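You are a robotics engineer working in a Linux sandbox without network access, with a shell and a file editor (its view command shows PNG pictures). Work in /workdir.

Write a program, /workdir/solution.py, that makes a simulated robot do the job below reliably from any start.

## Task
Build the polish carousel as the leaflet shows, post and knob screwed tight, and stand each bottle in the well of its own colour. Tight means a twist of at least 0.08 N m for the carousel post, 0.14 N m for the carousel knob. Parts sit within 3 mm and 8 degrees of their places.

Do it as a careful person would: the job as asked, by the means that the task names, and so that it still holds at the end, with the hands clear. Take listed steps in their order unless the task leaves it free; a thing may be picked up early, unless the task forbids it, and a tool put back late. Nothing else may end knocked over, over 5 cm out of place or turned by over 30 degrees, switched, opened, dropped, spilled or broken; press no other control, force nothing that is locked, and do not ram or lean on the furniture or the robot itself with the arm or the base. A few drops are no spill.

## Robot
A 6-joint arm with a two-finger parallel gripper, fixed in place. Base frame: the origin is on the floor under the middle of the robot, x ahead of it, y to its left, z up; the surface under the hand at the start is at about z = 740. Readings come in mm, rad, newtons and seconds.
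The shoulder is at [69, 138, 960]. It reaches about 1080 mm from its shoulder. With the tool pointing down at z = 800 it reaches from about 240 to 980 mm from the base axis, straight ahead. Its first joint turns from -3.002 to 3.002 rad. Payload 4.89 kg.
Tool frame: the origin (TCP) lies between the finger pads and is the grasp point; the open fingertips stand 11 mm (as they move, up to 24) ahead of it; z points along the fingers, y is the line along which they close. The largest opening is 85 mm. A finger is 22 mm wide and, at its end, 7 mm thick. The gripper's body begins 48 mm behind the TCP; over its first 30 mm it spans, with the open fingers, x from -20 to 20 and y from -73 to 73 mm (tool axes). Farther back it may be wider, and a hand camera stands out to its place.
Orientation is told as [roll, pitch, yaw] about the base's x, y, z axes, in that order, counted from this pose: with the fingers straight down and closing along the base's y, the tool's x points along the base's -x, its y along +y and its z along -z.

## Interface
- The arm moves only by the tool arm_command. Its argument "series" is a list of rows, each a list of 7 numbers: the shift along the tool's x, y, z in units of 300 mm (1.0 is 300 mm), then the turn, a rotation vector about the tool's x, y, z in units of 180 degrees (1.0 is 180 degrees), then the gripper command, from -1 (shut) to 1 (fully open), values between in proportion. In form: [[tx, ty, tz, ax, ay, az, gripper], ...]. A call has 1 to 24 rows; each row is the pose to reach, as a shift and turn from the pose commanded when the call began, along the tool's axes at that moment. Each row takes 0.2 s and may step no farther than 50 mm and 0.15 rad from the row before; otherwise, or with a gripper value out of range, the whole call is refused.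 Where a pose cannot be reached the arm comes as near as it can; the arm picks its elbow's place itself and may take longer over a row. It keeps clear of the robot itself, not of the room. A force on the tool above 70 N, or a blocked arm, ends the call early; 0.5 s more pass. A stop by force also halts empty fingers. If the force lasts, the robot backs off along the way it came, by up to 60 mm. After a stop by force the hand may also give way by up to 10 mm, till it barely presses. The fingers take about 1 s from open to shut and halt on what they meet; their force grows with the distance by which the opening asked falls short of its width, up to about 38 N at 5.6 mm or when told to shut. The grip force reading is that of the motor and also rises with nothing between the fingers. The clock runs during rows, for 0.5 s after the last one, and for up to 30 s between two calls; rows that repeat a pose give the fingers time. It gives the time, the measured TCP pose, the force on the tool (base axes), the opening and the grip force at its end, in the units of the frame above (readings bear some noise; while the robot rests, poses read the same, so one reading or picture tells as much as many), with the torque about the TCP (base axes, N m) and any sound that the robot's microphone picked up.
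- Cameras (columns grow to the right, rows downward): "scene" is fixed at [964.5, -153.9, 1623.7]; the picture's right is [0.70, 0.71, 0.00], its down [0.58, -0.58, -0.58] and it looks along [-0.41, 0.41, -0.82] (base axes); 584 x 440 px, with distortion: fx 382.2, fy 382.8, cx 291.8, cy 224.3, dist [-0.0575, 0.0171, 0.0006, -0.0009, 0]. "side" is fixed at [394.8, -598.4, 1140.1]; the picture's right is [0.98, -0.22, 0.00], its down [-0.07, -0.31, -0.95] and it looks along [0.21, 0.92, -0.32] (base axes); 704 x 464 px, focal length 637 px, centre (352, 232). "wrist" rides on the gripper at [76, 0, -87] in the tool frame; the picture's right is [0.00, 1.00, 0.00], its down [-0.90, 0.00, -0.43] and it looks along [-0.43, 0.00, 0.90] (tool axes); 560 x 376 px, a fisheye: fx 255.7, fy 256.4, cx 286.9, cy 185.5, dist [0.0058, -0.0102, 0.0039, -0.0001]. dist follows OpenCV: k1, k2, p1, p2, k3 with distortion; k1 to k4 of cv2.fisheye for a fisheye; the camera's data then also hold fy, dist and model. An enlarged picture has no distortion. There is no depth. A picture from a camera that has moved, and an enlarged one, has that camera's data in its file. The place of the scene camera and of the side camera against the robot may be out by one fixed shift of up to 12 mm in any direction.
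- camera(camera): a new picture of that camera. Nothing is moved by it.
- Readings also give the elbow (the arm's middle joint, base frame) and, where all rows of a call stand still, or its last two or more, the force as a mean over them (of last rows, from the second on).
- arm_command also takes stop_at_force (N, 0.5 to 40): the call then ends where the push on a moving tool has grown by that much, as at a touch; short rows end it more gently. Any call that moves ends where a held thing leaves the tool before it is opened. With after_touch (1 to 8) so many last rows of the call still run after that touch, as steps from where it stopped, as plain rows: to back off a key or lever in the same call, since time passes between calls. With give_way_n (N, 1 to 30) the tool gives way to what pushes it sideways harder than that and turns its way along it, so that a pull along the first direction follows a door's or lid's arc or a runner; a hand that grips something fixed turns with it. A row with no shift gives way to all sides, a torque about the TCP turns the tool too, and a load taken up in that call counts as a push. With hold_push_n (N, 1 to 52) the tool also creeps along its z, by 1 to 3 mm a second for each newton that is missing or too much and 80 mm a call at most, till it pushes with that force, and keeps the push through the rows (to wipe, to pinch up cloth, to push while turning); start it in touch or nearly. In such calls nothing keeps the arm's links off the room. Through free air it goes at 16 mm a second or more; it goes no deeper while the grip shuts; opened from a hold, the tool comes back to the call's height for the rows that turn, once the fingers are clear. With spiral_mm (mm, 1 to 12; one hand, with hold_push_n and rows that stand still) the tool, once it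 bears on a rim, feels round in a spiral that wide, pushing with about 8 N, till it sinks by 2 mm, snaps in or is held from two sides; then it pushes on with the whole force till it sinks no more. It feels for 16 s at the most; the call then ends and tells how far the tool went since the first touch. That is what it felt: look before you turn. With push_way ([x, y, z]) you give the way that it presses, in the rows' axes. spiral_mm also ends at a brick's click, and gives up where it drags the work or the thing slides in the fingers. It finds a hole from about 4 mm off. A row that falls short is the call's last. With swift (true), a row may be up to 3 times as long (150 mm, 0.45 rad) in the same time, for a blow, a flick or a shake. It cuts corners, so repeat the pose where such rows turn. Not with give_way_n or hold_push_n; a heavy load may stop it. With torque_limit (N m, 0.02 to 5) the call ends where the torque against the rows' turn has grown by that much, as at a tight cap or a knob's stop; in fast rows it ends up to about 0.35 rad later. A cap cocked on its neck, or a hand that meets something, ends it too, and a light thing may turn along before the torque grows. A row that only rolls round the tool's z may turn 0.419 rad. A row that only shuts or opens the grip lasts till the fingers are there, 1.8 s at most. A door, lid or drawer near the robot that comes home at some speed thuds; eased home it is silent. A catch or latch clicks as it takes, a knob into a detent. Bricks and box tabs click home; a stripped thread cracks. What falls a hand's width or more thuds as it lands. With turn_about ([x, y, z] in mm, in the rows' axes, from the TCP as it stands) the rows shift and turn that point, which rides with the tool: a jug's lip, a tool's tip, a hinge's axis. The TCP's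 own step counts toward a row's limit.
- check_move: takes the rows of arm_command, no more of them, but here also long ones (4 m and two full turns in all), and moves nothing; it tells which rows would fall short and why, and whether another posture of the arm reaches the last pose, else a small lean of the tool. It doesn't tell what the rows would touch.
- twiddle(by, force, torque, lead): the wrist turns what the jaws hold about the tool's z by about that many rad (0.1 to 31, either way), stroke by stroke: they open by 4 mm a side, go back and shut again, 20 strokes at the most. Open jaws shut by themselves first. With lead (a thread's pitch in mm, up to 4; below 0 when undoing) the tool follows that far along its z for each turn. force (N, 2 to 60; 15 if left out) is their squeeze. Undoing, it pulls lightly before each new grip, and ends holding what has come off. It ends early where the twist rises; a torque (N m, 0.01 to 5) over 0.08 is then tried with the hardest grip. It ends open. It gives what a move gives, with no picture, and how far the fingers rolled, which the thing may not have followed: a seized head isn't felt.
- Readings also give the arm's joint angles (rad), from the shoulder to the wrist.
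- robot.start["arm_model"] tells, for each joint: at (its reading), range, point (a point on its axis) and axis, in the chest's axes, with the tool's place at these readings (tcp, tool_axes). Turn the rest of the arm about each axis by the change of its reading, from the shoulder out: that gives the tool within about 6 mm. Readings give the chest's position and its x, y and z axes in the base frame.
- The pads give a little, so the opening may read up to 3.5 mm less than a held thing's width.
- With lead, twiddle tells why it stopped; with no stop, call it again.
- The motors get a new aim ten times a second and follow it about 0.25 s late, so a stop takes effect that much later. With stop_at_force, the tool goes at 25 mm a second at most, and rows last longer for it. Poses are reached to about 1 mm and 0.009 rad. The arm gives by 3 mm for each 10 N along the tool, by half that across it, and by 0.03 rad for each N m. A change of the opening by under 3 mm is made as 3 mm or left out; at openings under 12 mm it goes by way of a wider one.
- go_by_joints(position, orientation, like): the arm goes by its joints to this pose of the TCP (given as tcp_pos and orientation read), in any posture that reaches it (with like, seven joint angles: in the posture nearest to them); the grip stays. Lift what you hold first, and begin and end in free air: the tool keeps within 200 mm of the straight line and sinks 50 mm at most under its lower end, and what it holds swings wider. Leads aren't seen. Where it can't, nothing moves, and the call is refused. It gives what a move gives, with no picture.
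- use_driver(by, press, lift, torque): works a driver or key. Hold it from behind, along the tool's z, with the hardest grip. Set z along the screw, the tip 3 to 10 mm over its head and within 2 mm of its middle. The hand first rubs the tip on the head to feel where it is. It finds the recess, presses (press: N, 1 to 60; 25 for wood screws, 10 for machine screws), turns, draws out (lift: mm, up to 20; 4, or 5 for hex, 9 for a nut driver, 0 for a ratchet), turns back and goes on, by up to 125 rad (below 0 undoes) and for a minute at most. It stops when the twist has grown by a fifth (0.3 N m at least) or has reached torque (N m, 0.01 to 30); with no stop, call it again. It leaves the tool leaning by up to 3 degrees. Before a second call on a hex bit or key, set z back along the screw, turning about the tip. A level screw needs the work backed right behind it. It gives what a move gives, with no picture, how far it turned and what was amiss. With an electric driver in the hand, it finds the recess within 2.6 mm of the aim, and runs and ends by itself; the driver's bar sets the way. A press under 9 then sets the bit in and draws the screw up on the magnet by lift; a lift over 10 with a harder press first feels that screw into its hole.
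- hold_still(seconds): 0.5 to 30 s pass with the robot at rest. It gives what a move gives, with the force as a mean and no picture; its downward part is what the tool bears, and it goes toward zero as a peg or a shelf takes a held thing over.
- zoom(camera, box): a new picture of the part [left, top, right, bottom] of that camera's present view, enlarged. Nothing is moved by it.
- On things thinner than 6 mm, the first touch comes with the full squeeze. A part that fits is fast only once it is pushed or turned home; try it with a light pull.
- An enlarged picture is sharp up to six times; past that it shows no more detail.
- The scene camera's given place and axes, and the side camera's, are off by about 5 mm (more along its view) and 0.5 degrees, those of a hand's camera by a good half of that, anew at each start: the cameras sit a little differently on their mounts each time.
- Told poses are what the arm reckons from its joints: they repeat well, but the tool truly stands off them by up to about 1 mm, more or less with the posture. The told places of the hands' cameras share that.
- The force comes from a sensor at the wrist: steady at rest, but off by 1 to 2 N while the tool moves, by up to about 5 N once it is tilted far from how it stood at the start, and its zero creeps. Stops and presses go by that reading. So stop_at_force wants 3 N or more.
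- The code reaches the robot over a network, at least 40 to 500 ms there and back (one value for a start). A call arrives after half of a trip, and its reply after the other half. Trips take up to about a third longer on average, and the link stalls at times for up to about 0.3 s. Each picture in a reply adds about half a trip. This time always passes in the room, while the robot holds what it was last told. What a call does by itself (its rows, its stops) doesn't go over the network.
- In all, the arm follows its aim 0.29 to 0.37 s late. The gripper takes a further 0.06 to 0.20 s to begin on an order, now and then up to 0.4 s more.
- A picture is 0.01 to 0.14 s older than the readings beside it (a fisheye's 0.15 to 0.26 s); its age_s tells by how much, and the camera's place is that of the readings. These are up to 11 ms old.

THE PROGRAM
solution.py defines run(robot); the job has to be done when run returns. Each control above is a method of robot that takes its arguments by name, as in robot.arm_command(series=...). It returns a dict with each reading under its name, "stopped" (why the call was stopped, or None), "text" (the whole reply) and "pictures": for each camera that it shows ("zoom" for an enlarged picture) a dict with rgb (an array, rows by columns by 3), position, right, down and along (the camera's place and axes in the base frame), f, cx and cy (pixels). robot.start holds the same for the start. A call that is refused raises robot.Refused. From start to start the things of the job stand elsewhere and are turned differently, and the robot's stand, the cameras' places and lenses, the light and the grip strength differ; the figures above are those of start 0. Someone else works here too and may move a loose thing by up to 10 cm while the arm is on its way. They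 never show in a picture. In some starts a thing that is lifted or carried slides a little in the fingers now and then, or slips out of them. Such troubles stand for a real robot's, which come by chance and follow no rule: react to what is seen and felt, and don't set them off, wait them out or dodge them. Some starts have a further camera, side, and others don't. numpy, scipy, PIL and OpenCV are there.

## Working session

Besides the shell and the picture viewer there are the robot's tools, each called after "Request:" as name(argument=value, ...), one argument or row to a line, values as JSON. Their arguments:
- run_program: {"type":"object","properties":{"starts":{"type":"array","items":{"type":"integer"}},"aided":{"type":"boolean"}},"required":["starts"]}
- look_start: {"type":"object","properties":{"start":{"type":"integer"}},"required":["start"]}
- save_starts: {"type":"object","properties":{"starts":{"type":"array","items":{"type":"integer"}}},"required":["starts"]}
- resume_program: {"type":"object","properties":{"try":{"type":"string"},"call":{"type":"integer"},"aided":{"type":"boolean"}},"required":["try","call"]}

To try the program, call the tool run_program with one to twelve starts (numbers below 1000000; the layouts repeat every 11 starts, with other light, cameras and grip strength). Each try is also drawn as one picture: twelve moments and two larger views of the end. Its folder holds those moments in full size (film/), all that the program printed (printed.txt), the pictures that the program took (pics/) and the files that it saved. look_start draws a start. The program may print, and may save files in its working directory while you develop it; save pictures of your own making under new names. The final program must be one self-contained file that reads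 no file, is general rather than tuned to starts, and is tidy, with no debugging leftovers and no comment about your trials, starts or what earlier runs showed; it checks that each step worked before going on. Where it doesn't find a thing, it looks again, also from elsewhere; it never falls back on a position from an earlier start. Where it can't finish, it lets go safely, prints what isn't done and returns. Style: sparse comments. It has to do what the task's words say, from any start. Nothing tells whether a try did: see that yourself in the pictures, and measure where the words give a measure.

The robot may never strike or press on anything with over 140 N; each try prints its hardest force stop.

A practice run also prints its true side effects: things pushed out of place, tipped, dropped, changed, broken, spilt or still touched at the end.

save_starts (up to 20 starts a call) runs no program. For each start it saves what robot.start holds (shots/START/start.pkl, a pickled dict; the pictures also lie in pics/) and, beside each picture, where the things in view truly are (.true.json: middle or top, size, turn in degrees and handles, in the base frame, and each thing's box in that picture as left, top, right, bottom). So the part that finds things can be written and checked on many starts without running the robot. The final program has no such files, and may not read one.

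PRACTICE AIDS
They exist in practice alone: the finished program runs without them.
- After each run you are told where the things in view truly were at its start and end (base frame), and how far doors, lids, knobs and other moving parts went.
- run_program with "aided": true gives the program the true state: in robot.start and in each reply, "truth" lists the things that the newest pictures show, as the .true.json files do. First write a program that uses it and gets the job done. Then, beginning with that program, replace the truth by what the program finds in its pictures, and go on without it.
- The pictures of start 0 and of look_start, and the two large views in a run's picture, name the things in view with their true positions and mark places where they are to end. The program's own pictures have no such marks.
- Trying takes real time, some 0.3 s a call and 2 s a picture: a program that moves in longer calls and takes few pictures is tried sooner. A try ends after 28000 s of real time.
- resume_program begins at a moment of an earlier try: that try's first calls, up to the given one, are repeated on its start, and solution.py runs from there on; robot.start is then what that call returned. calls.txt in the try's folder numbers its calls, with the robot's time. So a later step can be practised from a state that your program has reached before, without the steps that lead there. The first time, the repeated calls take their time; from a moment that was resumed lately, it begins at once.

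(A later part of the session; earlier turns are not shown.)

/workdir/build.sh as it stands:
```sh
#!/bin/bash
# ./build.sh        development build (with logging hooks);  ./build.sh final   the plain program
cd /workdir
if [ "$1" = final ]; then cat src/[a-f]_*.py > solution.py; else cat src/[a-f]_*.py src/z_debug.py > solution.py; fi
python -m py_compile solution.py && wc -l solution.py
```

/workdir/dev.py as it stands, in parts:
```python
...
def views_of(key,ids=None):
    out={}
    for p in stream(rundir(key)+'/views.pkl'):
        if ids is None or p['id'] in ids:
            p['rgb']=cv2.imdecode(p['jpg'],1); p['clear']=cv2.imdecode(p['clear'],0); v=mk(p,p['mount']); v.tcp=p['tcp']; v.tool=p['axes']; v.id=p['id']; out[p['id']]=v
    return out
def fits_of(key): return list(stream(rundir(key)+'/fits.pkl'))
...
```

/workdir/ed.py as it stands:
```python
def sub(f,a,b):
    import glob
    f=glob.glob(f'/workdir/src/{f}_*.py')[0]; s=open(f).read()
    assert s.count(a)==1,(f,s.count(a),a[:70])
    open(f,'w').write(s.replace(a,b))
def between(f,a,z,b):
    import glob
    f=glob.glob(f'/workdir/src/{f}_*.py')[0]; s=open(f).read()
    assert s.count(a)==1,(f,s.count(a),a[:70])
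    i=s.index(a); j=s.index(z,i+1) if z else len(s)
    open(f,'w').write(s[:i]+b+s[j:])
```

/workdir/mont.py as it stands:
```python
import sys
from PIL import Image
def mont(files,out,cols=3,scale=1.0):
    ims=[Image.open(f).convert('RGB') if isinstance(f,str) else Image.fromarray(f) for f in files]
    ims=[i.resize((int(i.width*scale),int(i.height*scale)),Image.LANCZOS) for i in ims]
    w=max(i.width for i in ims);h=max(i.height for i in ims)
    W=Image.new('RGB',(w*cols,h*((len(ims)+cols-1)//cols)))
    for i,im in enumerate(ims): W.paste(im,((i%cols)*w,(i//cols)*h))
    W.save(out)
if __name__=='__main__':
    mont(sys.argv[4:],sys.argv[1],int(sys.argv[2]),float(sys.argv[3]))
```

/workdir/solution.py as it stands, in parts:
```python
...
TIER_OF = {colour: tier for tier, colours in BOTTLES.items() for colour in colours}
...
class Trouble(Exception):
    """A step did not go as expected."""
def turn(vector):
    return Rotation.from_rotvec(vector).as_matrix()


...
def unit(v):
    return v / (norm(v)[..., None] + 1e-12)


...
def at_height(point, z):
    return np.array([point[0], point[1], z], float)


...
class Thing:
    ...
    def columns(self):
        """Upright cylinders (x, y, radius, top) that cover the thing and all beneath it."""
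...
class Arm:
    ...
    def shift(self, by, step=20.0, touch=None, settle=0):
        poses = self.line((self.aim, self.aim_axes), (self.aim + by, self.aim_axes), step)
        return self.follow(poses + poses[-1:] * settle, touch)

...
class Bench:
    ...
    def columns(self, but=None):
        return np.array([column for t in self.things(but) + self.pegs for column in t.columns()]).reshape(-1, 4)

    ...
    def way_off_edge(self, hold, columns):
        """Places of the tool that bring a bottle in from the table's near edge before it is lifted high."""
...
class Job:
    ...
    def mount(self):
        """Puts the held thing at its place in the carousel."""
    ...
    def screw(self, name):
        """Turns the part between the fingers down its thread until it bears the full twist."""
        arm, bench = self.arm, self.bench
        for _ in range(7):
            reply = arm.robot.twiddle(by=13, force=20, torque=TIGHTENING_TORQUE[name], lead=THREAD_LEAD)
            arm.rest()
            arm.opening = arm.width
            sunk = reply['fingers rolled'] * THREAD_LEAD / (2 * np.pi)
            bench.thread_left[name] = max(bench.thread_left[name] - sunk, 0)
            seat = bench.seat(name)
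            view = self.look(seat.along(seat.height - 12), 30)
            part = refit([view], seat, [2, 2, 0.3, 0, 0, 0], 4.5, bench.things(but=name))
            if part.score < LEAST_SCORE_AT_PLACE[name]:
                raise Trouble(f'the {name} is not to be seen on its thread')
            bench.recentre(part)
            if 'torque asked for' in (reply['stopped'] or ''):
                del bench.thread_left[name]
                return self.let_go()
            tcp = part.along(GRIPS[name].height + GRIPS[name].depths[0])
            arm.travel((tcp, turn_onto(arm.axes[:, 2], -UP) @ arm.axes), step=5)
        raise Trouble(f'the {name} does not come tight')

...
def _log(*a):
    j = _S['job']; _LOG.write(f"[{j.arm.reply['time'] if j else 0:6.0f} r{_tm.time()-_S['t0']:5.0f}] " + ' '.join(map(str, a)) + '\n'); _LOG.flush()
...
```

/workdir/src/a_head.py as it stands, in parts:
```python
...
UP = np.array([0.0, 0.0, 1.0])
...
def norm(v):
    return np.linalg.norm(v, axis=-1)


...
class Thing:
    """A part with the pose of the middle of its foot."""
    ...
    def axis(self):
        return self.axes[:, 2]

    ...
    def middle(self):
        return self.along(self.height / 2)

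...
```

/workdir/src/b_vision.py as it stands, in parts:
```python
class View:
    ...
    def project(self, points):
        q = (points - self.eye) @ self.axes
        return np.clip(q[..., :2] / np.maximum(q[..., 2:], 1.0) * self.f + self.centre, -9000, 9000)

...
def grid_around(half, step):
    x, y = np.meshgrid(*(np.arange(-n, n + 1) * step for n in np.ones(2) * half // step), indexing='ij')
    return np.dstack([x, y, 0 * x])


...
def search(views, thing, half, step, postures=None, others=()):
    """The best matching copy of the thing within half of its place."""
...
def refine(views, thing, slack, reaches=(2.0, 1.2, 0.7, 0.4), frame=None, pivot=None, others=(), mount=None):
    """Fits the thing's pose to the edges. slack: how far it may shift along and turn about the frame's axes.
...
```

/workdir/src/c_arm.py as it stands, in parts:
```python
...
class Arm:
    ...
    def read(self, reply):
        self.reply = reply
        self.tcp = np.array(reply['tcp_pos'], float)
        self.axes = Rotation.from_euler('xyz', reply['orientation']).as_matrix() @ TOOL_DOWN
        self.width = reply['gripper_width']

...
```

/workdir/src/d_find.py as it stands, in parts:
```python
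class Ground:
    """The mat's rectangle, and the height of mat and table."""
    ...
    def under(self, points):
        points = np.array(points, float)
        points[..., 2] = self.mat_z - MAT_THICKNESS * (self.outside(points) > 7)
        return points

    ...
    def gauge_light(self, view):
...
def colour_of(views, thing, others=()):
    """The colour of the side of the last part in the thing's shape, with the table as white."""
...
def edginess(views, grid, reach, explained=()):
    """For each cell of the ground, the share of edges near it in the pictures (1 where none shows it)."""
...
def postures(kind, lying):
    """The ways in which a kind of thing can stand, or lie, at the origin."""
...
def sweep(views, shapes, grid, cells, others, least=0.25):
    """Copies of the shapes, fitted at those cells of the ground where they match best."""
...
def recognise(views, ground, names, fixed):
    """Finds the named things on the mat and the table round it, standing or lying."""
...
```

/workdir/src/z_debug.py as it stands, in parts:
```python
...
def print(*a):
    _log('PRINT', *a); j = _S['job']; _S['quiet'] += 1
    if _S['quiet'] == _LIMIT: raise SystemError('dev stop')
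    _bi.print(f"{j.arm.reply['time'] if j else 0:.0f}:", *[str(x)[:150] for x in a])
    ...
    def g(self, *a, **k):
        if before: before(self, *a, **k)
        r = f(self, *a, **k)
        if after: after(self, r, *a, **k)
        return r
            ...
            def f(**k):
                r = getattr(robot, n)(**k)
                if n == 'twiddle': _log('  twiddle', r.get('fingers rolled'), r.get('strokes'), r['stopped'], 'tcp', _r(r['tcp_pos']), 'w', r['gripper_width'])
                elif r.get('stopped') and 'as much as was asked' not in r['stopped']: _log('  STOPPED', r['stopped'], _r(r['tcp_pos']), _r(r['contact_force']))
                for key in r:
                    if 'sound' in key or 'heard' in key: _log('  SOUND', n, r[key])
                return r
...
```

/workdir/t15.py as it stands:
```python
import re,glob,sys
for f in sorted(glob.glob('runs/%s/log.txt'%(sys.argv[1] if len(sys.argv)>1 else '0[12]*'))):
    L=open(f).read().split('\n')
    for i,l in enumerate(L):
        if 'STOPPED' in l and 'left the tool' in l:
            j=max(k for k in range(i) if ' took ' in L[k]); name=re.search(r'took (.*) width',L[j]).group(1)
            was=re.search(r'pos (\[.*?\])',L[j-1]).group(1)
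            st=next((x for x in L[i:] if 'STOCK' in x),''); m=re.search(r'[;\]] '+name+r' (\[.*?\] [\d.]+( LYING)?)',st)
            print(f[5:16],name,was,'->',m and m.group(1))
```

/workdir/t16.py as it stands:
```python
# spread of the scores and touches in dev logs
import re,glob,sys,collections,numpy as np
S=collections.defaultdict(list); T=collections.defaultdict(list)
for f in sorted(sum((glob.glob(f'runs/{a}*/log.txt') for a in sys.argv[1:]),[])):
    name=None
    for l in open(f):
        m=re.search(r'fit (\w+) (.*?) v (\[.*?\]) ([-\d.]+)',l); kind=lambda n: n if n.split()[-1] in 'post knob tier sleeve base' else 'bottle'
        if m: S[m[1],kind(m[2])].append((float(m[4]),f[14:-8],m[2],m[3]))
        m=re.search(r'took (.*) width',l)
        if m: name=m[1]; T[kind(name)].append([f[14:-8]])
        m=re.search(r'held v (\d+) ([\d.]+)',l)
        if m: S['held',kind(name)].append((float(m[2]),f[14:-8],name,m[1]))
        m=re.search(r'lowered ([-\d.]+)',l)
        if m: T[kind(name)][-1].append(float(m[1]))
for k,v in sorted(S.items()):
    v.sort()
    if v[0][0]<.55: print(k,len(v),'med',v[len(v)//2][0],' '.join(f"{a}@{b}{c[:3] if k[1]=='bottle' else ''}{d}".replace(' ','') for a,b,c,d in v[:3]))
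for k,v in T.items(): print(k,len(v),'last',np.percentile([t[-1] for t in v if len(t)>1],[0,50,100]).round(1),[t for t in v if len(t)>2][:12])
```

```bash
cd /workdir && cat > t19.py <<'E'
from dev import *
import re,sys
for d in sorted(sum((glob.glob(f'/workdir/runs/{a}*') for a in sys.argv[1:]),[])):
    k=d.split('/')[-1]; L=open(d+'/log.txt').read(); tot=[0]
    for a,s in re.findall(r'twiddle ([\d.]+) \d+ (.*?) tcp',L):
        tot[-1]+=float(a)
        if 'torque asked' in s: tot.append(0)
    if len(tot)<3: continue
    n=int(re.search(r'end (\d+) pictures',L)[1]); V=list(views_of(k,range(n-2,n+1)).values())
    t=[f for f in fits_of(k) if f[1]=='small tier'][-1]; t=refine(V,Thing('small tier',t[5],t[6]),[3,3,3,.02,.02,.05])
    kn=refine(V,Thing('knob',t.pos+76*UP),[3,3,5,.03,.03,0],(4,3,2,1,.6))
    print(k,'thread mm',(np.array(tot[:2])*1.25/6.283).round(1),'knob above small tier',(kn.pos-t.pos).round(1),round(kn.score,2),'tilt',kn.axis[:2].round(3))
E
python t19.py 022 024; grep -h SOUND runs/02[24]*/log.txt | cut -c17- | sort | uniq -c; python t15.py '024*'; python t16.py 024
```

```text
022_start50 thread mm [3.7 7.6] knob above small tier [-0.6 -0.1 76.6] 0.67 tilt [ 0.019 -0.003]
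022_start51 thread mm [3.7 7.3] knob above small tier [-0.4 -0.1 76.1] 0.66 tilt [ 0.01  -0.001]
022_start52 thread mm [3.8 7.4] knob above small tier [ 0.  -0.6 75.4] 0.61 tilt [-0.006 -0.001]
022_start53 thread mm [3.7 7.4] knob above small tier [-0.5  0.  76.4] 0.65 tilt [ 0.005 -0.012]
022_start54 thread mm [3.7 7.5] knob above small tier [-0.  -0.4 76.5] 0.66 tilt [-0.     0.012]
022_start56 thread mm [3.8 7.5] knob above small tier [-0.6 -0.4 76.2] 0.6 tilt [0.007 0.003]
022_start58 thread mm [3.7 7.5] knob above small tier [-0.2 -0.2 77. ] 0.59 tilt [ 0.002 -0.003]
022_start59 thread mm [3.7 7.5] knob above small tier [ 0.1 -0.3 76.1] 0.66 tilt [-0.002 -0.003]
022_start60 thread mm [3.7 7.4] knob above small tier [-0.7  0.1 77.1] 0.65 tilt [-0.003 -0.007]
024_start55 thread mm [3.7 7.5] knob above small tier [-0.6 -0.1 76.5] 0.63 tilt [0.017 0.007]
024_start57 thread mm [3.7 7.5] knob above small tier [-0.2 -0.2 76.2] 0.62 tilt [-0.005 -0.005]
024_start61 thread mm [3.7 7.5] knob above small tier [-0.7  0.  76.7] 0.65 tilt [0.018 0.006]
024_start62 thread mm [3.7 7.3] knob above small tier [-0.5  0.1 77. ] 0.65 tilt [ 0.005 -0.003]
024_start63 thread mm [3.7 7.5] knob above small tier [-0.2 -0.2 76.4] 0.59 tilt [-0.011 -0.002]
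024_start64 thread mm [3.7 7.5] knob above small tier [-0.1 -0.1 76.4] 0.65 tilt [-0.005 -0.005]
024_start65 thread mm [3.7 7.5] knob above small tier [-0.5 -0.1 76.1] 0.65 tilt [ 0.026 -0.003]
024_start66 thread mm [3.7 7.5] knob above small tier [-0.2 -0.  76.8] 0.59 tilt [-0.007 -0.004]
      1   SOUND arm_command crash
024_start62 orange [715.4 490.9 744.9] -> [715. 483. 780.] 0.66
024_start64 beige [551.9 390.  745.1] -> [553. 389. 780.] 0.71
('held', 'bottle') 117 med 0.66 0.45@55red40 0.48@62bei134 0.48@64bei141
('held', 'knob') 9 med 0.49 0.47@62121 0.48@55120 0.48@6599
('is_seated', 'bottle') 219 med 0.73 0.21@62ora[63,64] 0.5@63tea[94,95] 0.51@64bla[132]
('screw', 'knob') 24 med 0.55 0.47@62[123] 0.47@62[124] 0.48@63[117]
('sight', 'bottle') 238 med 0.76 0.48@55gre[70] 0.48@65gre[68] 0.48@65gre[125]
('sight', 'post') 16 med 0.68 0.53@65[20] 0.56@57[20] 0.59@61[20]
('sight', 'small tier') 18 med 0.87 -0.03@63[83] 0.78@65[83] 0.81@55[104]
('sight_top', 'post') 41 med 0.61 0.34@64[51,52] 0.38@62[34,35] 0.41@57[26,27]
post 8 last [-1.  -0.3 -0.2] []
black sleeve 10 last [-1.5 -0.8 -0.4] []
large tier 8 last [-1.1 -0.6 -0.1] []
bottle 119 last [-1.8  0.1  2.3] []
pink sleeve 8 last [-1.  -0.4 -0.2] []
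small tier 8 last [-1.  -0.2  0.1] []
knob 9 last [-1.9 -0.2  0. ] []
```

```bash
cd /workdir && python - <<'E'
from ed import *
sub('f',"""                del bench.thread_left[name]
""","""                if bench.thread_left[name] > 2.5:
                    raise Trouble(f'the {name} jams high on its thread')
                del bench.thread_left[name]
""")
E
cat > src/y_drop.txt <<'E'

_LIMIT = 22
_take = Job.take; _dropped = set(); _DROP = {'post': .6, 'pink sleeve': .3, 'black sleeve': .3, **{n: .4 for n in TIER_OF}}
def _take_drop(self, thing, pose):
    _take(self, thing, pose); arm = self.arm
    rng = np.random.default_rng(int(abs(arm.mount[0]) * 1e4) + len(_dropped))
    if thing.name in _DROP and thing.name not in _dropped:
        _dropped.add(thing.name)
        if rng.random() > _DROP[thing.name]: return
        for p in self.bench.way_off_edge(self.hold, self.bench.columns()): arm.shift(p - arm.aim)
        arm.shift(rng.uniform(75, 88) * UP, 45); arm.opening = arm.width + 14
        way = turn(rng.uniform(-.5, .5) * UP) @ unit(at_height(self.bench.centre - arm.tcp, 0))
        _log('TEST DROP', thing.name)
        try: arm.shift(way * rng.uniform(20, 40), rng.uniform(10, 20))
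        except Trouble: pass
        raise Trouble('test drop ' + thing.name)
Job.take = _take_drop
_print = print
def print(*a):
    if 'test drop' not in str(a[0]): _print(*a)
E
./build.sh; cat src/y_drop.txt >> solution.py; sed -i 's/^_LIMIT = 22/_LIMIT = 7/' solution.py
```

```text
1558 solution.py
```

Request:
run_program(
  starts=[67,68,69,70,71,72,73],
)

```text
start 67: the program ran to its end; ended at 2251 s after 927 calls; force stops 0; side effects: carousel purple broken; picture: runs/025_start67/film.png
truly, at the start (base frame, mm): red lacquer middle [394.0, 369.0, 780.0], turned -70.0 degrees; orange lacquer middle [586.0, 640.0, 780.0], turned -62.0 degrees; yellow lacquer middle [587.0, 880.0, 774.0], turned 118.0 degrees; green lacquer middle [434.0, 733.0, 780.0], turned 68.0 degrees; teal lacquer middle [365.0, 772.0, 780.0], turned -13.0 degrees; blue lacquer middle [469.0, 876.0, 754.0], turned 0.0 degrees; purple lacquer middle [322.0, 606.0, 780.0], turned -109.0 degrees; pink lacquer middle [374.0, 712.0, 780.0], turned -154.0 degrees; large tier middle [512.0, 178.0, 761.0], turned -90.0 degrees; white lacquer middle [548.0, 796.0, 780.0], turned -118.0 degrees; beige lacquer middle [425.0, 551.0, 780.0], turned -42.0 degrees; brown lacquer middle [474.0, 630.0, 780.0], turned -84.0 degrees; grey lacquer middle [345.0, 881.0, 774.0], turned -4.0 degrees; black lacquer middle [572.0, 548.0, 780.0], turned -91.0 degrees; small tier middle [321.0, 175.0, 761.0], turned -162.0 degrees; pink sleeve middle [339.0, 461.0, 772.0], turned -179.0 degrees
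truly, at the end (base frame, mm): red lacquer middle [437.0, 441.0, 807.0], turned 102.0 degrees; orange lacquer middle [460.0, 385.0, 807.0], turned -92.0 degrees; yellow lacquer middle [623.0, 839.0, 755.0], turned -139.0 degrees; green lacquer middle [571.0, 385.0, 807.0], turned 47.0 degrees; teal lacquer middle [594.0, 439.0, 807.0], turned -137.0 degrees; blue lacquer middle [572.0, 495.0, 807.0], turned 85.0 degrees; purple lacquer middle [-8175.0, 8393.0, -59978.0], turned 173.0 degrees; pink lacquer middle [460.0, 496.0, 807.0], turned 96.0 degrees; large tier middle [515.0, 440.0, 783.0], turned -90.0 degrees; white lacquer middle [548.0, 796.0, 780.0], turned -118.0 degrees; beige lacquer middle [425.0, 551.0, 780.0], turned -42.0 degrees; brown lacquer middle [474.0, 630.0, 780.0], turned -84.0 degrees; grey lacquer middle [345.0, 881.0, 774.0], turned -4.0 degrees; black lacquer middle [572.0, 548.0, 780.0], turned -90.0 degrees; small tier middle [321.0, 175.0, 761.0], turned -162.0 degrees; pink sleeve middle [339.0, 461.0, 772.0], turned -179.0 degrees
277: the knob is not where it was
411: stopped in row 6: the held thing left the tool; the commanded pose is now the measured one
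818: the green bottle cannot be made out in the fingers
1843: the hand does not get at the yellow bottle
1978: the hand does not get at the yellow bottle
2108: the hand does not get at the yellow bottle
DEV STOP

start 68: the program ran to its end; ended at 1270 s after 533 calls; force stops 0; side effects: none; picture: runs/025_start68/film.png
truly, at the start (base frame, mm): red lacquer middle [547.0, 377.0, 780.0], turned -115.0 degrees; orange lacquer middle [687.0, 580.0, 774.0], turned -160.0 degrees; yellow lacquer middle [442.0, 654.0, 774.0], turned 14.0 degrees; green lacquer middle [521.0, 683.0, 774.0], turned -152.0 degrees; teal lacquer middle [598.0, 647.0, 774.0], turned -76.0 degrees; blue lacquer middle [387.0, 646.0, 774.0], turned -120.0 degrees; purple lacquer middle [335.0, 369.0, 780.0], turned 68.0 degrees; pink lacquer middle [553.0, 517.0, 780.0], turned -50.0 degrees; large tier middle [562.0, -22.0, 761.0], turned -90.0 degrees; white lacquer middle [600.0, 572.0, 780.0], turned 3.0 degrees; beige lacquer middle [438.0, 346.0, 780.0], turned -122.0 degrees; brown lacquer middle [377.0, 441.0, 780.0], turned -70.0 degrees; grey lacquer middle [392.0, 529.0, 780.0], turned 174.0 degrees; black lacquer middle [601.0, 382.0, 780.0], turned -157.0 degrees; small tier middle [363.0, -67.0, 761.0], turned 167.0 degrees; pink sleeve middle [456.0, 161.0, 772.0], turned 167.0 degrees
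truly, at the end (base frame, mm): red lacquer middle [487.0, 240.0, 807.0], turned -118.0 degrees; orange lacquer middle [510.0, 186.0, 807.0], turned -80.0 degrees; yellow lacquer middle [565.0, 162.0, 807.0], turned -77.0 degrees; green lacquer middle [620.0, 185.0, 807.0], turned 168.0 degrees; teal lacquer middle [643.0, 240.0, 807.0], turned -65.0 degrees; blue lacquer middle [620.0, 294.0, 807.0], turned -158.0 degrees; purple lacquer middle [565.0, 317.0, 807.0], turned 68.0 degrees; pink lacquer middle [511.0, 296.0, 807.0], turned -80.0 degrees; large tier middle [565.0, 240.0, 783.0], turned -90.0 degrees; white lacquer middle [600.0, 572.0, 780.0], turned 3.0 degrees; beige lacquer middle [438.0, 346.0, 780.0], turned -122.0 degrees; brown lacquer middle [377.0, 441.0, 780.0], turned -70.0 degrees; grey lacquer middle [392.0, 529.0, 780.0], turned 174.0 degrees; black lacquer middle [601.0, 382.0, 780.0], turned -157.0 degrees; small tier middle [363.0, -67.0, 761.0], turned 167.0 degrees; pink sleeve middle [484.0, 138.0, 757.0], turned -142.0 degrees
883: the hand does not get at the pink sleeve
955: the hand does not get at the pink sleeve
1041: the hand does not get at the pink sleeve
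1110: the hand does not get at the pink sleeve
1183: the hand does not get at the pink sleeve
1269: the hand does not get at the pink sleeve
DEV STOP

start 69: the program ran to its end; ended at 2219 s after 872 calls; force stops 0; side effects: none; picture: runs/025_start69/film.png
truly, at the start (base frame, mm): red lacquer middle [534.0, 492.0, 780.0], turned -132.0 degrees; orange lacquer middle [621.0, 504.0, 780.0], turned 156.0 degrees; yellow lacquer middle [532.0, 773.0, 774.0], turned 110.0 degrees; green lacquer middle [467.0, 665.0, 780.0], turned -82.0 degrees; teal lacquer middle [442.0, 794.0, 774.0], turned -24.0 degrees; blue lacquer middle [639.0, 756.0, 774.0], turned -145.0 degrees; purple lacquer middle [453.0, 543.0, 780.0], turned -16.0 degrees; pink lacquer middle [390.0, 623.0, 780.0], turned 18.0 degrees; large tier middle [562.0, 78.0, 761.0], turned -90.0 degrees; white lacquer middle [350.0, 778.0, 774.0], turned 134.0 degrees; beige lacquer middle [457.0, 413.0, 780.0], turned 131.0 degrees; brown lacquer middle [547.0, 543.0, 780.0], turned -91.0 degrees; grey lacquer middle [562.0, 683.0, 780.0], turned -39.0 degrees; black lacquer middle [612.0, 445.0, 780.0], turned -40.0 degrees; small tier middle [367.0, 52.0, 761.0], turned -109.0 degrees; pink sleeve middle [452.0, 270.0, 772.0], turned -77.0 degrees
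truly, at the end (base frame, mm): red lacquer middle [487.0, 340.0, 807.0], turned 66.0 degrees; orange lacquer middle [509.0, 285.0, 807.0], turned 146.0 degrees; yellow lacquer middle [564.0, 263.0, 807.0], turned 50.0 degrees; green lacquer middle [620.0, 284.0, 807.0], turned -122.0 degrees; teal lacquer middle [643.0, 340.0, 807.0], turned -53.0 degrees; blue lacquer middle [620.0, 394.0, 807.0], turned 115.0 degrees; purple lacquer middle [566.0, 418.0, 807.0], turned -16.0 degrees; pink lacquer middle [510.0, 396.0, 807.0], turned -72.0 degrees; large tier middle [565.0, 340.0, 783.0], turned -91.0 degrees; white lacquer middle [526.0, 340.0, 889.0], turned 75.0 degrees; beige lacquer middle [553.0, 303.0, 889.0], turned -137.0 degrees; brown lacquer middle [597.0, 316.0, 889.0], turned 33.0 degrees; grey lacquer middle [597.0, 363.0, 889.0], turned -24.0 degrees; black lacquer middle [554.0, 378.0, 889.0], turned 175.0 degrees; small tier middle [565.0, 340.0, 865.0], turned -90.0 degrees; pink sleeve middle [565.0, 340.0, 824.0], turned -98.0 degrees
2208: the carousel is built, post and knob are tight, and all bottles stand in their wells

start 70: the program ran to its end; ended at 1571 s after 578 calls; force stops 0; side effects: none; picture: runs/025_start70/film.png
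truly, at the start (base frame, mm): red lacquer middle [597.0, 477.0, 780.0], turned -115.0 degrees; orange lacquer middle [715.0, 456.0, 780.0], turned 12.0 degrees; yellow lacquer middle [502.0, 756.0, 774.0], turned -53.0 degrees; green lacquer middle [625.0, 611.0, 780.0], turned -17.0 degrees; teal lacquer middle [422.0, 775.0, 754.0], turned 8.0 degrees; blue lacquer middle [564.0, 776.0, 774.0], turned -117.0 degrees; purple lacquer middle [392.0, 304.0, 780.0], turned 125.0 degrees; pink lacquer middle [666.0, 775.0, 774.0], turned 18.0 degrees; large tier middle [612.0, 78.0, 761.0], turned -90.0 degrees; white lacquer middle [675.0, 609.0, 780.0], turned -115.0 degrees; beige lacquer middle [487.0, 460.0, 780.0], turned -80.0 degrees; brown lacquer middle [597.0, 543.0, 780.0], turned -91.0 degrees; grey lacquer middle [429.0, 647.0, 780.0], turned 13.0 degrees; black lacquer middle [660.0, 447.0, 780.0], turned -137.0 degrees; small tier middle [414.0, 79.0, 761.0], turned 1.0 degrees; pink sleeve middle [505.0, 245.0, 772.0], turned 146.0 degrees
truly, at the end (base frame, mm): red lacquer middle [537.0, 340.0, 807.0], turned -135.0 degrees; orange lacquer middle [560.0, 284.0, 807.0], turned 91.0 degrees; yellow lacquer middle [616.0, 262.0, 807.0], turned -54.0 degrees; green lacquer middle [671.0, 284.0, 807.0], turned -29.0 degrees; teal lacquer middle [694.0, 340.0, 807.0], turned 26.0 degrees; blue lacquer middle [670.0, 394.0, 807.0], turned 123.0 degrees; purple lacquer middle [615.0, 418.0, 807.0], turned -63.0 degrees; pink lacquer middle [560.0, 394.0, 807.0], turned -70.0 degrees; large tier middle [615.0, 340.0, 783.0], turned -90.0 degrees; white lacquer middle [576.0, 342.0, 889.0], turned -156.0 degrees; beige lacquer middle [601.0, 302.0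, 889.0], turned -44.0 degrees; brown lacquer middle [646.0, 315.0, 889.0], turned 25.0 degrees; grey lacquer middle [649.0, 362.0, 889.0], turned -178.0 degrees; black lacquer middle [605.0, 378.0, 889.0], turned 112.0 degrees; small tier middle [615.0, 340.0, 865.0], turned -93.0 degrees; pink sleeve middle [615.0, 340.0, 824.0], turned 135.0 degrees
1558: the carousel is built, post and knob are tight, and all bottles stand in their wells

start 71: the program ran to its end; ended at 969 s after 380 calls; force stops 0; side effects: none; picture: runs/025_start71/film.png
truly, at the start (base frame, mm): red lacquer middle [497.0, 477.0, 780.0], turned -115.0 degrees; orange lacquer middle [575.0, 543.0, 780.0], turned -78.0 degrees; yellow lacquer middle [486.0, 609.0, 780.0], turned 6.0 degrees; green lacquer middle [327.0, 647.0, 780.0], turned 40.0 degrees; teal lacquer middle [362.0, 757.0, 774.0], turned -66.0 degrees; blue lacquer middle [373.0, 699.0, 780.0], turned 108.0 degrees; purple lacquer middle [419.0, 543.0, 780.0], turned -93.0 degrees; pink lacquer middle [440.0, 753.0, 774.0], turned 179.0 degrees; large tier middle [512.0, 78.0, 761.0], turned -90.0 degrees; white lacquer middle [574.0, 776.0, 774.0], turned -34.0 degrees; beige lacquer middle [388.0, 495.0, 780.0], turned 25.0 degrees; brown lacquer middle [497.0, 543.0, 780.0], turned -91.0 degrees; grey lacquer middle [516.0, 682.0, 780.0], turned 115.0 degrees; black lacquer middle [566.0, 479.0, 780.0], turned -81.0 degrees; small tier middle [314.0, 60.0, 761.0], turned 58.0 degrees; pink sleeve middle [330.0, 358.0, 772.0], turned 26.0 degrees
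truly, at the end (base frame, mm): red lacquer middle [497.0, 477.0, 780.0], turned -115.0 degrees; orange lacquer middle [575.0, 543.0, 780.0], turned -78.0 degrees; yellow lacquer middle [486.0, 609.0, 780.0], turned 6.0 degrees; green lacquer middle [327.0, 647.0, 780.0], turned 40.0 degrees; teal lacquer middle [362.0, 757.0, 774.0], turned -66.0 degrees; blue lacquer middle [373.0, 699.0, 780.0], turned 108.0 degrees; purple lacquer middle [419.0, 543.0, 780.0], turned -93.0 degrees; pink lacquer middle [440.0, 753.0, 774.0], turned 179.0 degrees; large tier middle [512.0, 78.0, 761.0], turned -90.0 degrees; white lacquer middle [574.0, 776.0, 774.0], turned -34.0 degrees; beige lacquer middle [388.0, 495.0, 780.0], turned 25.0 degrees; brown lacquer middle [497.0, 543.0, 780.0], turned -91.0 degrees; grey lacquer middle [516.0, 682.0, 780.0], turned 115.0 degrees; black lacquer middle [566.0, 479.0, 780.0], turned -81.0 degrees; small tier middle [314.0, 60.0, 761.0], turned 58.0 degrees; pink sleeve middle [330.0, 358.0, 772.0], turned 26.0 degrees
242: the post is not to be seen
382: the post is not to be seen
494: the hand does not get at the post
605: the post is not to be seen
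746: the post is not to be seen
856: the hand does not get at the post
DEV STOP

start 72: the program ran to its end; ended at 1945 s after 698 calls; force stops 0; side effects: none; picture: runs/025_start72/film.png
truly, at the start (base frame, mm): red lacquer middle [448.0, 380.0, 780.0], turned -94.0 degrees; orange lacquer middle [675.0, 493.0, 780.0], turned -78.0 degrees; yellow lacquer middle [573.0, 550.0, 780.0], turned -4.0 degrees; green lacquer middle [444.0, 572.0, 780.0], turned 178.0 degrees; teal lacquer middle [441.0, 625.0, 780.0], turned -67.0 degrees; blue lacquer middle [493.0, 728.0, 774.0], turned 61.0 degrees; purple lacquer middle [458.0, 455.0, 780.0], turned -75.0 degrees; pink lacquer middle [649.0, 683.0, 774.0], turned -24.0 degrees; large tier middle [612.0, 28.0, 761.0], turned -90.0 degrees; white lacquer middle [532.0, 719.0, 755.0], turned -172.0 degrees; beige lacquer middle [561.0, 427.0, 780.0], turned -50.0 degrees; brown lacquer middle [552.0, 480.0, 780.0], turned 99.0 degrees; grey lacquer middle [437.0, 710.0, 774.0], turned 28.0 degrees; black lacquer middle [651.0, 422.0, 780.0], turned 36.0 degrees; small tier middle [446.0, 40.0, 761.0], turned -90.0 degrees; pink sleeve middle [429.0, 315.0, 772.0], turned 1.0 degrees
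truly, at the end (base frame, mm): red lacquer middle [537.0, 290.0, 807.0], turned -96.0 degrees; orange lacquer middle [559.0, 235.0, 807.0], turned -20.0 degrees; yellow lacquer middle [616.0, 212.0, 807.0], turned -84.0 degrees; green lacquer middle [671.0, 235.0, 807.0], turned 129.0 degrees; teal lacquer middle [694.0, 290.0, 807.0], turned -84.0 degrees; blue lacquer middle [670.0, 345.0, 807.0], turned 92.0 degrees; purple lacquer middle [615.0, 368.0, 807.0], turned -74.0 degrees; pink lacquer middle [560.0, 346.0, 807.0], turned -106.0 degrees; large tier middle [615.0, 290.0, 783.0], turned -90.0 degrees; white lacquer middle [575.0, 290.0, 889.0], turned -95.0 degrees; beige lacquer middle [604.0, 253.0, 889.0], turned -60.0 degrees; brown lacquer middle [648.0, 268.0, 889.0], turned 49.0 degrees; grey lacquer middle [648.0, 314.0, 889.0], turned -162.0 degrees; black lacquer middle [602.0, 327.0, 889.0], turned 97.0 degrees; small tier middle [615.0, 290.0, 865.0], turned -89.0 degrees; pink sleeve middle [615.0, 290.0, 824.0], turned 81.0 degrees
323: stopped in row 4: the held thing left the tool; the commanded pose is now the measured one
1932: the carousel is built, post and knob are tight, and all bottles stand in their wells

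start 73: the program ran to its end; ended at 1942 s after 799 calls; force stops 0; side effects: none; picture: runs/025_start73/film.png
truly, at the start (base frame, mm): red lacquer middle [597.0, 427.0, 780.0], turned -115.0 degrees; orange lacquer middle [716.0, 490.0, 780.0], turned -61.0 degrees; yellow lacquer middle [427.0, 728.0, 774.0], turned 7.0 degrees; green lacquer middle [431.0, 564.0, 780.0], turned 1.0 degrees; teal lacquer middle [589.0, 711.0, 774.0], turned -178.0 degrees; blue lacquer middle [651.0, 703.0, 774.0], turned 42.0 degrees; purple lacquer middle [545.0, 493.0, 780.0], turned -160.0 degrees; pink lacquer middle [496.0, 619.0, 780.0], turned 71.0 degrees; large tier middle [612.0, 28.0, 761.0], turned -90.0 degrees; white lacquer middle [652.0, 574.0, 780.0], turned 120.0 degrees; beige lacquer middle [504.0, 253.0, 780.0], turned -76.0 degrees; brown lacquer middle [597.0, 493.0, 780.0], turned -91.0 degrees; grey lacquer middle [492.0, 742.0, 774.0], turned 118.0 degrees; black lacquer middle [675.0, 427.0, 780.0], turned -67.0 degrees; small tier middle [440.0, 2.0, 761.0], turned -178.0 degrees; pink sleeve middle [441.0, 298.0, 772.0], turned -120.0 degrees
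truly, at the end (base frame, mm): red lacquer middle [537.0, 290.0, 807.0], turned -136.0 degrees; orange lacquer middle [560.0, 234.0, 807.0], turned -80.0 degrees; yellow lacquer middle [616.0, 211.0, 807.0], turned -3.0 degrees; green lacquer middle [671.0, 235.0, 807.0], turned -38.0 degrees; teal lacquer middle [694.0, 290.0, 807.0], turned 126.0 degrees; blue lacquer middle [670.0, 345.0, 807.0], turned -38.0 degrees; purple lacquer middle [615.0, 368.0, 807.0], turned -151.0 degrees; pink lacquer middle [560.0, 344.0, 807.0], turned 40.0 degrees; large tier middle [615.0, 290.0, 783.0], turned -90.0 degrees; white lacquer middle [576.0, 290.0, 889.0], turned 90.0 degrees; beige lacquer middle [603.0, 251.0, 889.0], turned 85.0 degrees; brown lacquer middle [648.0, 267.0, 889.0], turned -161.0 degrees; grey lacquer middle [648.0, 313.0, 889.0], turned 0.0 degrees; black lacquer middle [603.0, 328.0, 889.0], turned -7.0 degrees; small tier middle [615.0, 290.0, 865.0], turned -90.0 degrees; pink sleeve middle [615.0, 290.0, 824.0], turned -111.0 degrees
1040: the small tier is not where it was
1776: the grey bottle is not to be seen
1931: the carousel is built, post and knob are tight, and all bottles stand in their wells
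```

```bash
cd /workdir && grep -c "TEST DROP" runs/025*/log.txt | tr '\n' ' '; grep -n -B4 -A1 "SOUND.*crash\|PRINT the green\|PRINT the knob" runs/025_start67/log.txt | cut -c1-160; grep -o "STOCK v [0-9]*\| post \[[^;]*" runs/025_start71/log.txt | tr '\n' ' '; echo; grep -o "STOCK v [0-9]*\| pink sleeve \[[^;]*" runs/025_start68/log.txt | tr '\n' ' '; echo;  grep -o "STOCK v [0-9]*\| grey \[[^;]*" runs/025_start73/log.txt | tail -7| tr '\n' ' '; cat >> dev.py <<'E'
def crops(key,n,p,count=2,half=130,size=390):
    V=list(views_of(key,range(n,n+12)).values()); p=np.array(p,float); out=[]
    for v in sorted(V,key=lambda v:norm(v.project(p)-280))[:count]:
        c=v.project(p).astype(int)+300; im=cv2.copyMakeBorder(v.rgb,300,300,300,300,0)[c[1]-half:c[1]+half,c[0]-half:c[0]+half]; out.append(cv2.resize(im,(size,size),interpolation=cv2.INTER_CUBIC))
    return out
E
```

```text
runs/025_start67/log.txt:5 runs/025_start68/log.txt:3 runs/025_start69/log.txt:9 runs/025_start70/log.txt:3 runs/025_start71/log.txt:1 runs/025_start72/log.txt:5 runs/025_start73/log.txt:5 27-[   268 r  321] spot for knob [397. 633. 745.]
28-[   268 r  322] PLAN knob (282.4, 'lean 0.00 yaw -0.17', 'lean 0.00 yaw 0.87')
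29-[   272 r  325]   fit sight knob v [34] 0.77 pos [409.7 462.6 744.9] moved [-0.3  0.4 -0. ]
30-[   277 r  328]   fit sight knob v [35] 0.01 pos [410.1 462.8 745. ] moved [0.4 0.2 0. ]
31:[   277 r  328] PRINT the knob is not where it was
32-[   322 r  366]   fit follow_carousel base v [46, 47] 0.88 pos [515.3 440.4 744.2] moved [ 1.5  0.3 -0.7]
--
62-[   513 r  578]   fit sight purple v [74] 0.76 pos [321.8 606.1 745. ] moved [-0.2  0.4  0. ]
63-[   518 r  581]   fit sight purple v [75] 0.79 pos [321.3 606.3 744.8] moved [-0.5  0.1 -0.2]
64-[   520 r  582] took purple width 16.8 hold [-0.  -0.1 63.9] [ 0.     0.002 -1.   ]
65-[   522 r  583] TEST DROP purple
66:[   522 r  584]   SOUND arm_command crash
67-[   567 r  618]   fit follow_carousel large tier v [86, 87] 0.86 pos [514.7 440.8 766.3] moved [ 0.8 -0.1 -0.6] yaw 179.8
--
87-[   806 r  933]   fit sight green v [126] 0.74 pos [432.8 733.7 745. ] moved [ 0.2  0.3 -0. ]
88-[   811 r  937]   fit sight green v [127] 0.81 pos [432.5 733.4 744.8] moved [-0.4 -0.2 -0.2]
89-[   813 r  939] took green width 17.2 hold [ 0.6 -0.1 63.3] [ 0.004  0.002 -1.   ]
90-[   818 r  945]   held v 129 0.81 slid [0. 0. 0.] tipped [0. 0. 0.] w 17.2 Fz -0.8
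91:[   818 r  945] PRINT the green bottle cannot be made out in the fingers
92-[   826 r  954]   held v 131 0.46 slid [-0.   0.1  0. ] tipped [ 0. -0.  0.] w 17.2 Fz -1.2
STOCK v 7  post [328. 257. 828.] 0.46 MISSING [] STOCK v 23 STOCK v 35 STOCK v 47 STOCK v 59 STOCK v 71  post [528. -24. 752.] 0.31 LYING MISSING []  post [392. 203. 745.] STOCK v 85 STOCK v 97 STOCK v 109 STOCK v 121 STOCK v 133  post [529. -24. 752.] 0.31 LYING MISSING []  post [392. 203. 745.] STOCK v 147 STOCK v 159 
STOCK v 6  pink sleeve [455. 162. 771.] 0.94 STOCK v 36  pink sleeve [455. 162. 771.] 0.94 STOCK v 70  pink sleeve [455. 162. 771.] 0.94 STOCK v 116  pink sleeve [483. 139. 757.] 0.79 LYING MISSING []  pink sleeve [557. -15. 745.] STOCK v 129  pink sleeve [483. 139. 757.] 0.81 LYING  pink sleeve [557. -11. 745.] STOCK v 142  pink sleeve [483. 139. 757.] 0.80 LYING MISSING []  pink sleeve [549. -11. 745.] STOCK v 155  pink sleeve [483. 139. 757.] 0.81 LYING  pink sleeve [545. -15. 745.] STOCK v 168  pink sleeve [483. 139. 757.] 0.80 LYING  pink sleeve [561.  -7. 745.] STOCK v 181  pink sleeve [483. 139. 757.] 0.80 LYING MISSING []  pink sleeve [561.  -7. 745.] 
STOCK v 185  grey [492. 742. 774.] 0.62 STOCK v 214 STOCK v 226 STOCK v 247  grey [539. 694. 753.] 0.48 LYING MISSING []  grey [495.  83. 745.] 
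```

```bash
cd /workdir && python -c "
from dev import *
ims=crops('025_start71',23,(400,280,750),2,200)+crops('025_start68',129,(483,139,757),1)+crops('025_start73',214,(539,694,753),2)
V=views_of('025_start67',[128,129,35]); ims+=[cv2.resize(V[i].rgb,(390,390)) for i in (35,128,129)]
mont(ims,'pics/v.png',4,1)"
```

```text
(no output)
```

View /workdir/pics/v.png

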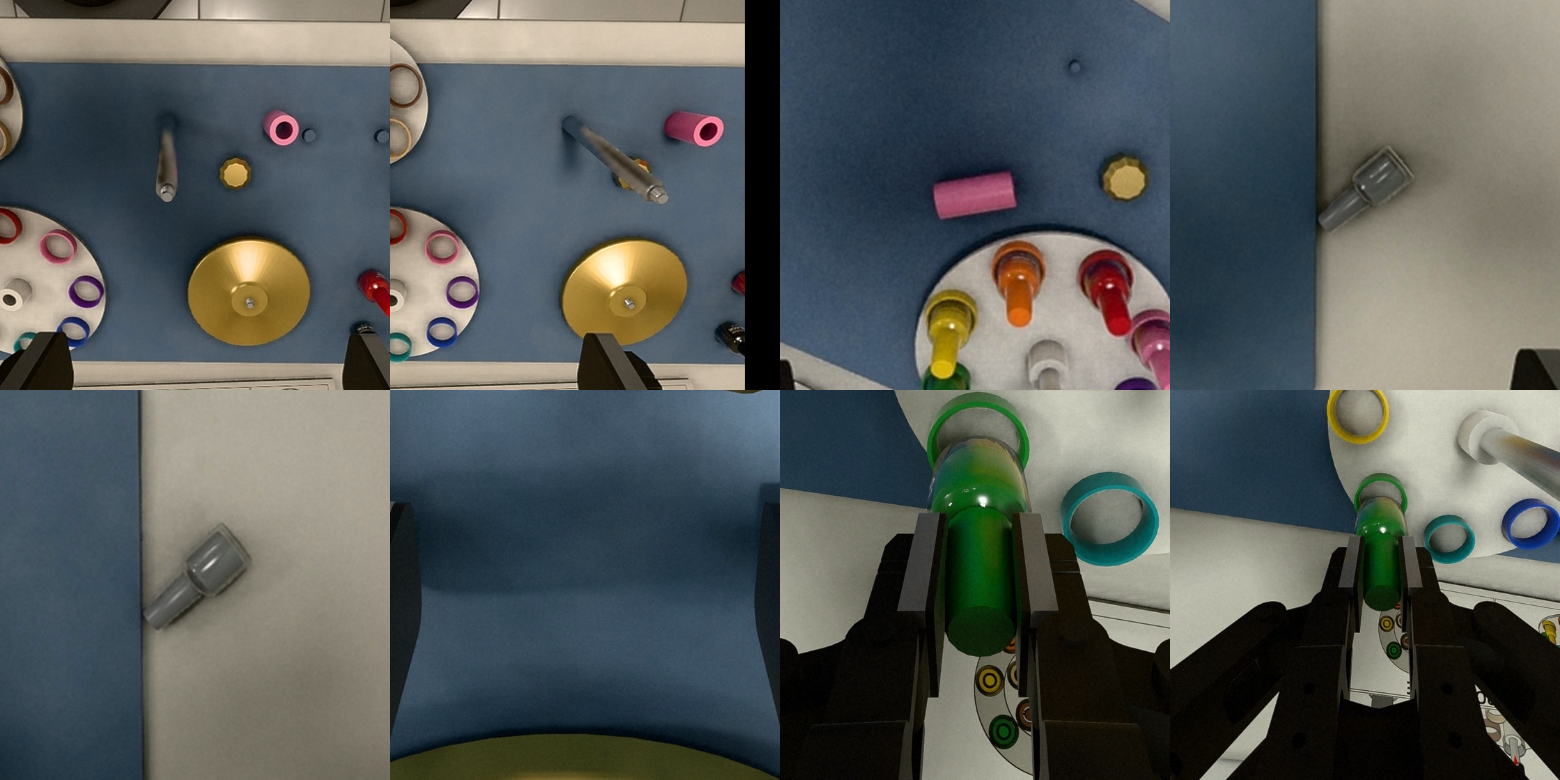

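```bash
cd /workdir && cat > t14.py <<'E'
from dev import *
import re
ims=crops('025_start67',7,(322,606,757),1,150,480)+crops('025_start67',76,(322,606,757),1,150,480)+crops('022_start57',6,(335,369,757),1,150,480)
mont(ims,'pics/v.png',3,1)
key='025_start73'
for n in (214,226):
    V=list(views_of(key,range(n,n+12)).values()); g=Ground(V,745)
    for v in V: g.gauge_light(v)
    grid = g.under(grid_around(g.half + [100, 190], 2.5) @ g.axes.T + g.centre)[::2,::2]; p=np.array([539,694,753.]); d=norm((grid-p)[...,:2])
    print(edginess(V,grid+12*UP,20)[d<6])
    for r in (15,60):
        print([(c.middle.round(),c.axis.round(2),round(c.score,2),colour_of(V,c).round(2)) for c in sweep(V,postures('bottle',True),grid,d<r,())])
    print({k:(t.middle.round(),t.score) for k,t in recognise(V,g,['grey'],[]).items()})
E
python t14.py
```

```text
[0.64615179 0.62018219 0.64229054 0.60317197]
[(array([537., 697., 753.]), array([ 0.66, -0.75,  0.06]), np.float64(0.38), array([0.63, 0.64, 0.67]))]
[(array([537., 697., 753.]), array([ 0.66, -0.75,  0.06]), np.float64(0.38), array([0.63, 0.64, 0.67])), (array([583., 695., 754.]), array([0.14, 0.99, 0.02]), np.float64(0.23), array([1.12, 1.09, 1.06])), (array([496., 695., 754.]), array([ 0.07,  1.  , -0.  ]), np.float64(0.23), array([1.11, 1.11, 1.1 ]))]
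{'grey': (array([484., 204., 759.]), np.float64(0.6963777369362905))}
[0.59198976 0.57712605 0.58388289 0.56065643]
[(array([536., 696., 753.]), array([ 0.68, -0.73, -0.  ]), np.float64(0.4), array([0.63, 0.64, 0.68]))]
[(array([536., 696., 753.]), array([ 0.68, -0.73, -0.  ]), np.float64(0.4), array([0.63, 0.64, 0.68])), (array([576., 692., 753.]), array([-0.15,  0.99,  0.06]), np.float64(0.2), array([1.07, 1.06, 1.05]))]
{'grey': (array([484., 204., 758.]), np.float64(0.6943979199640995))}
```

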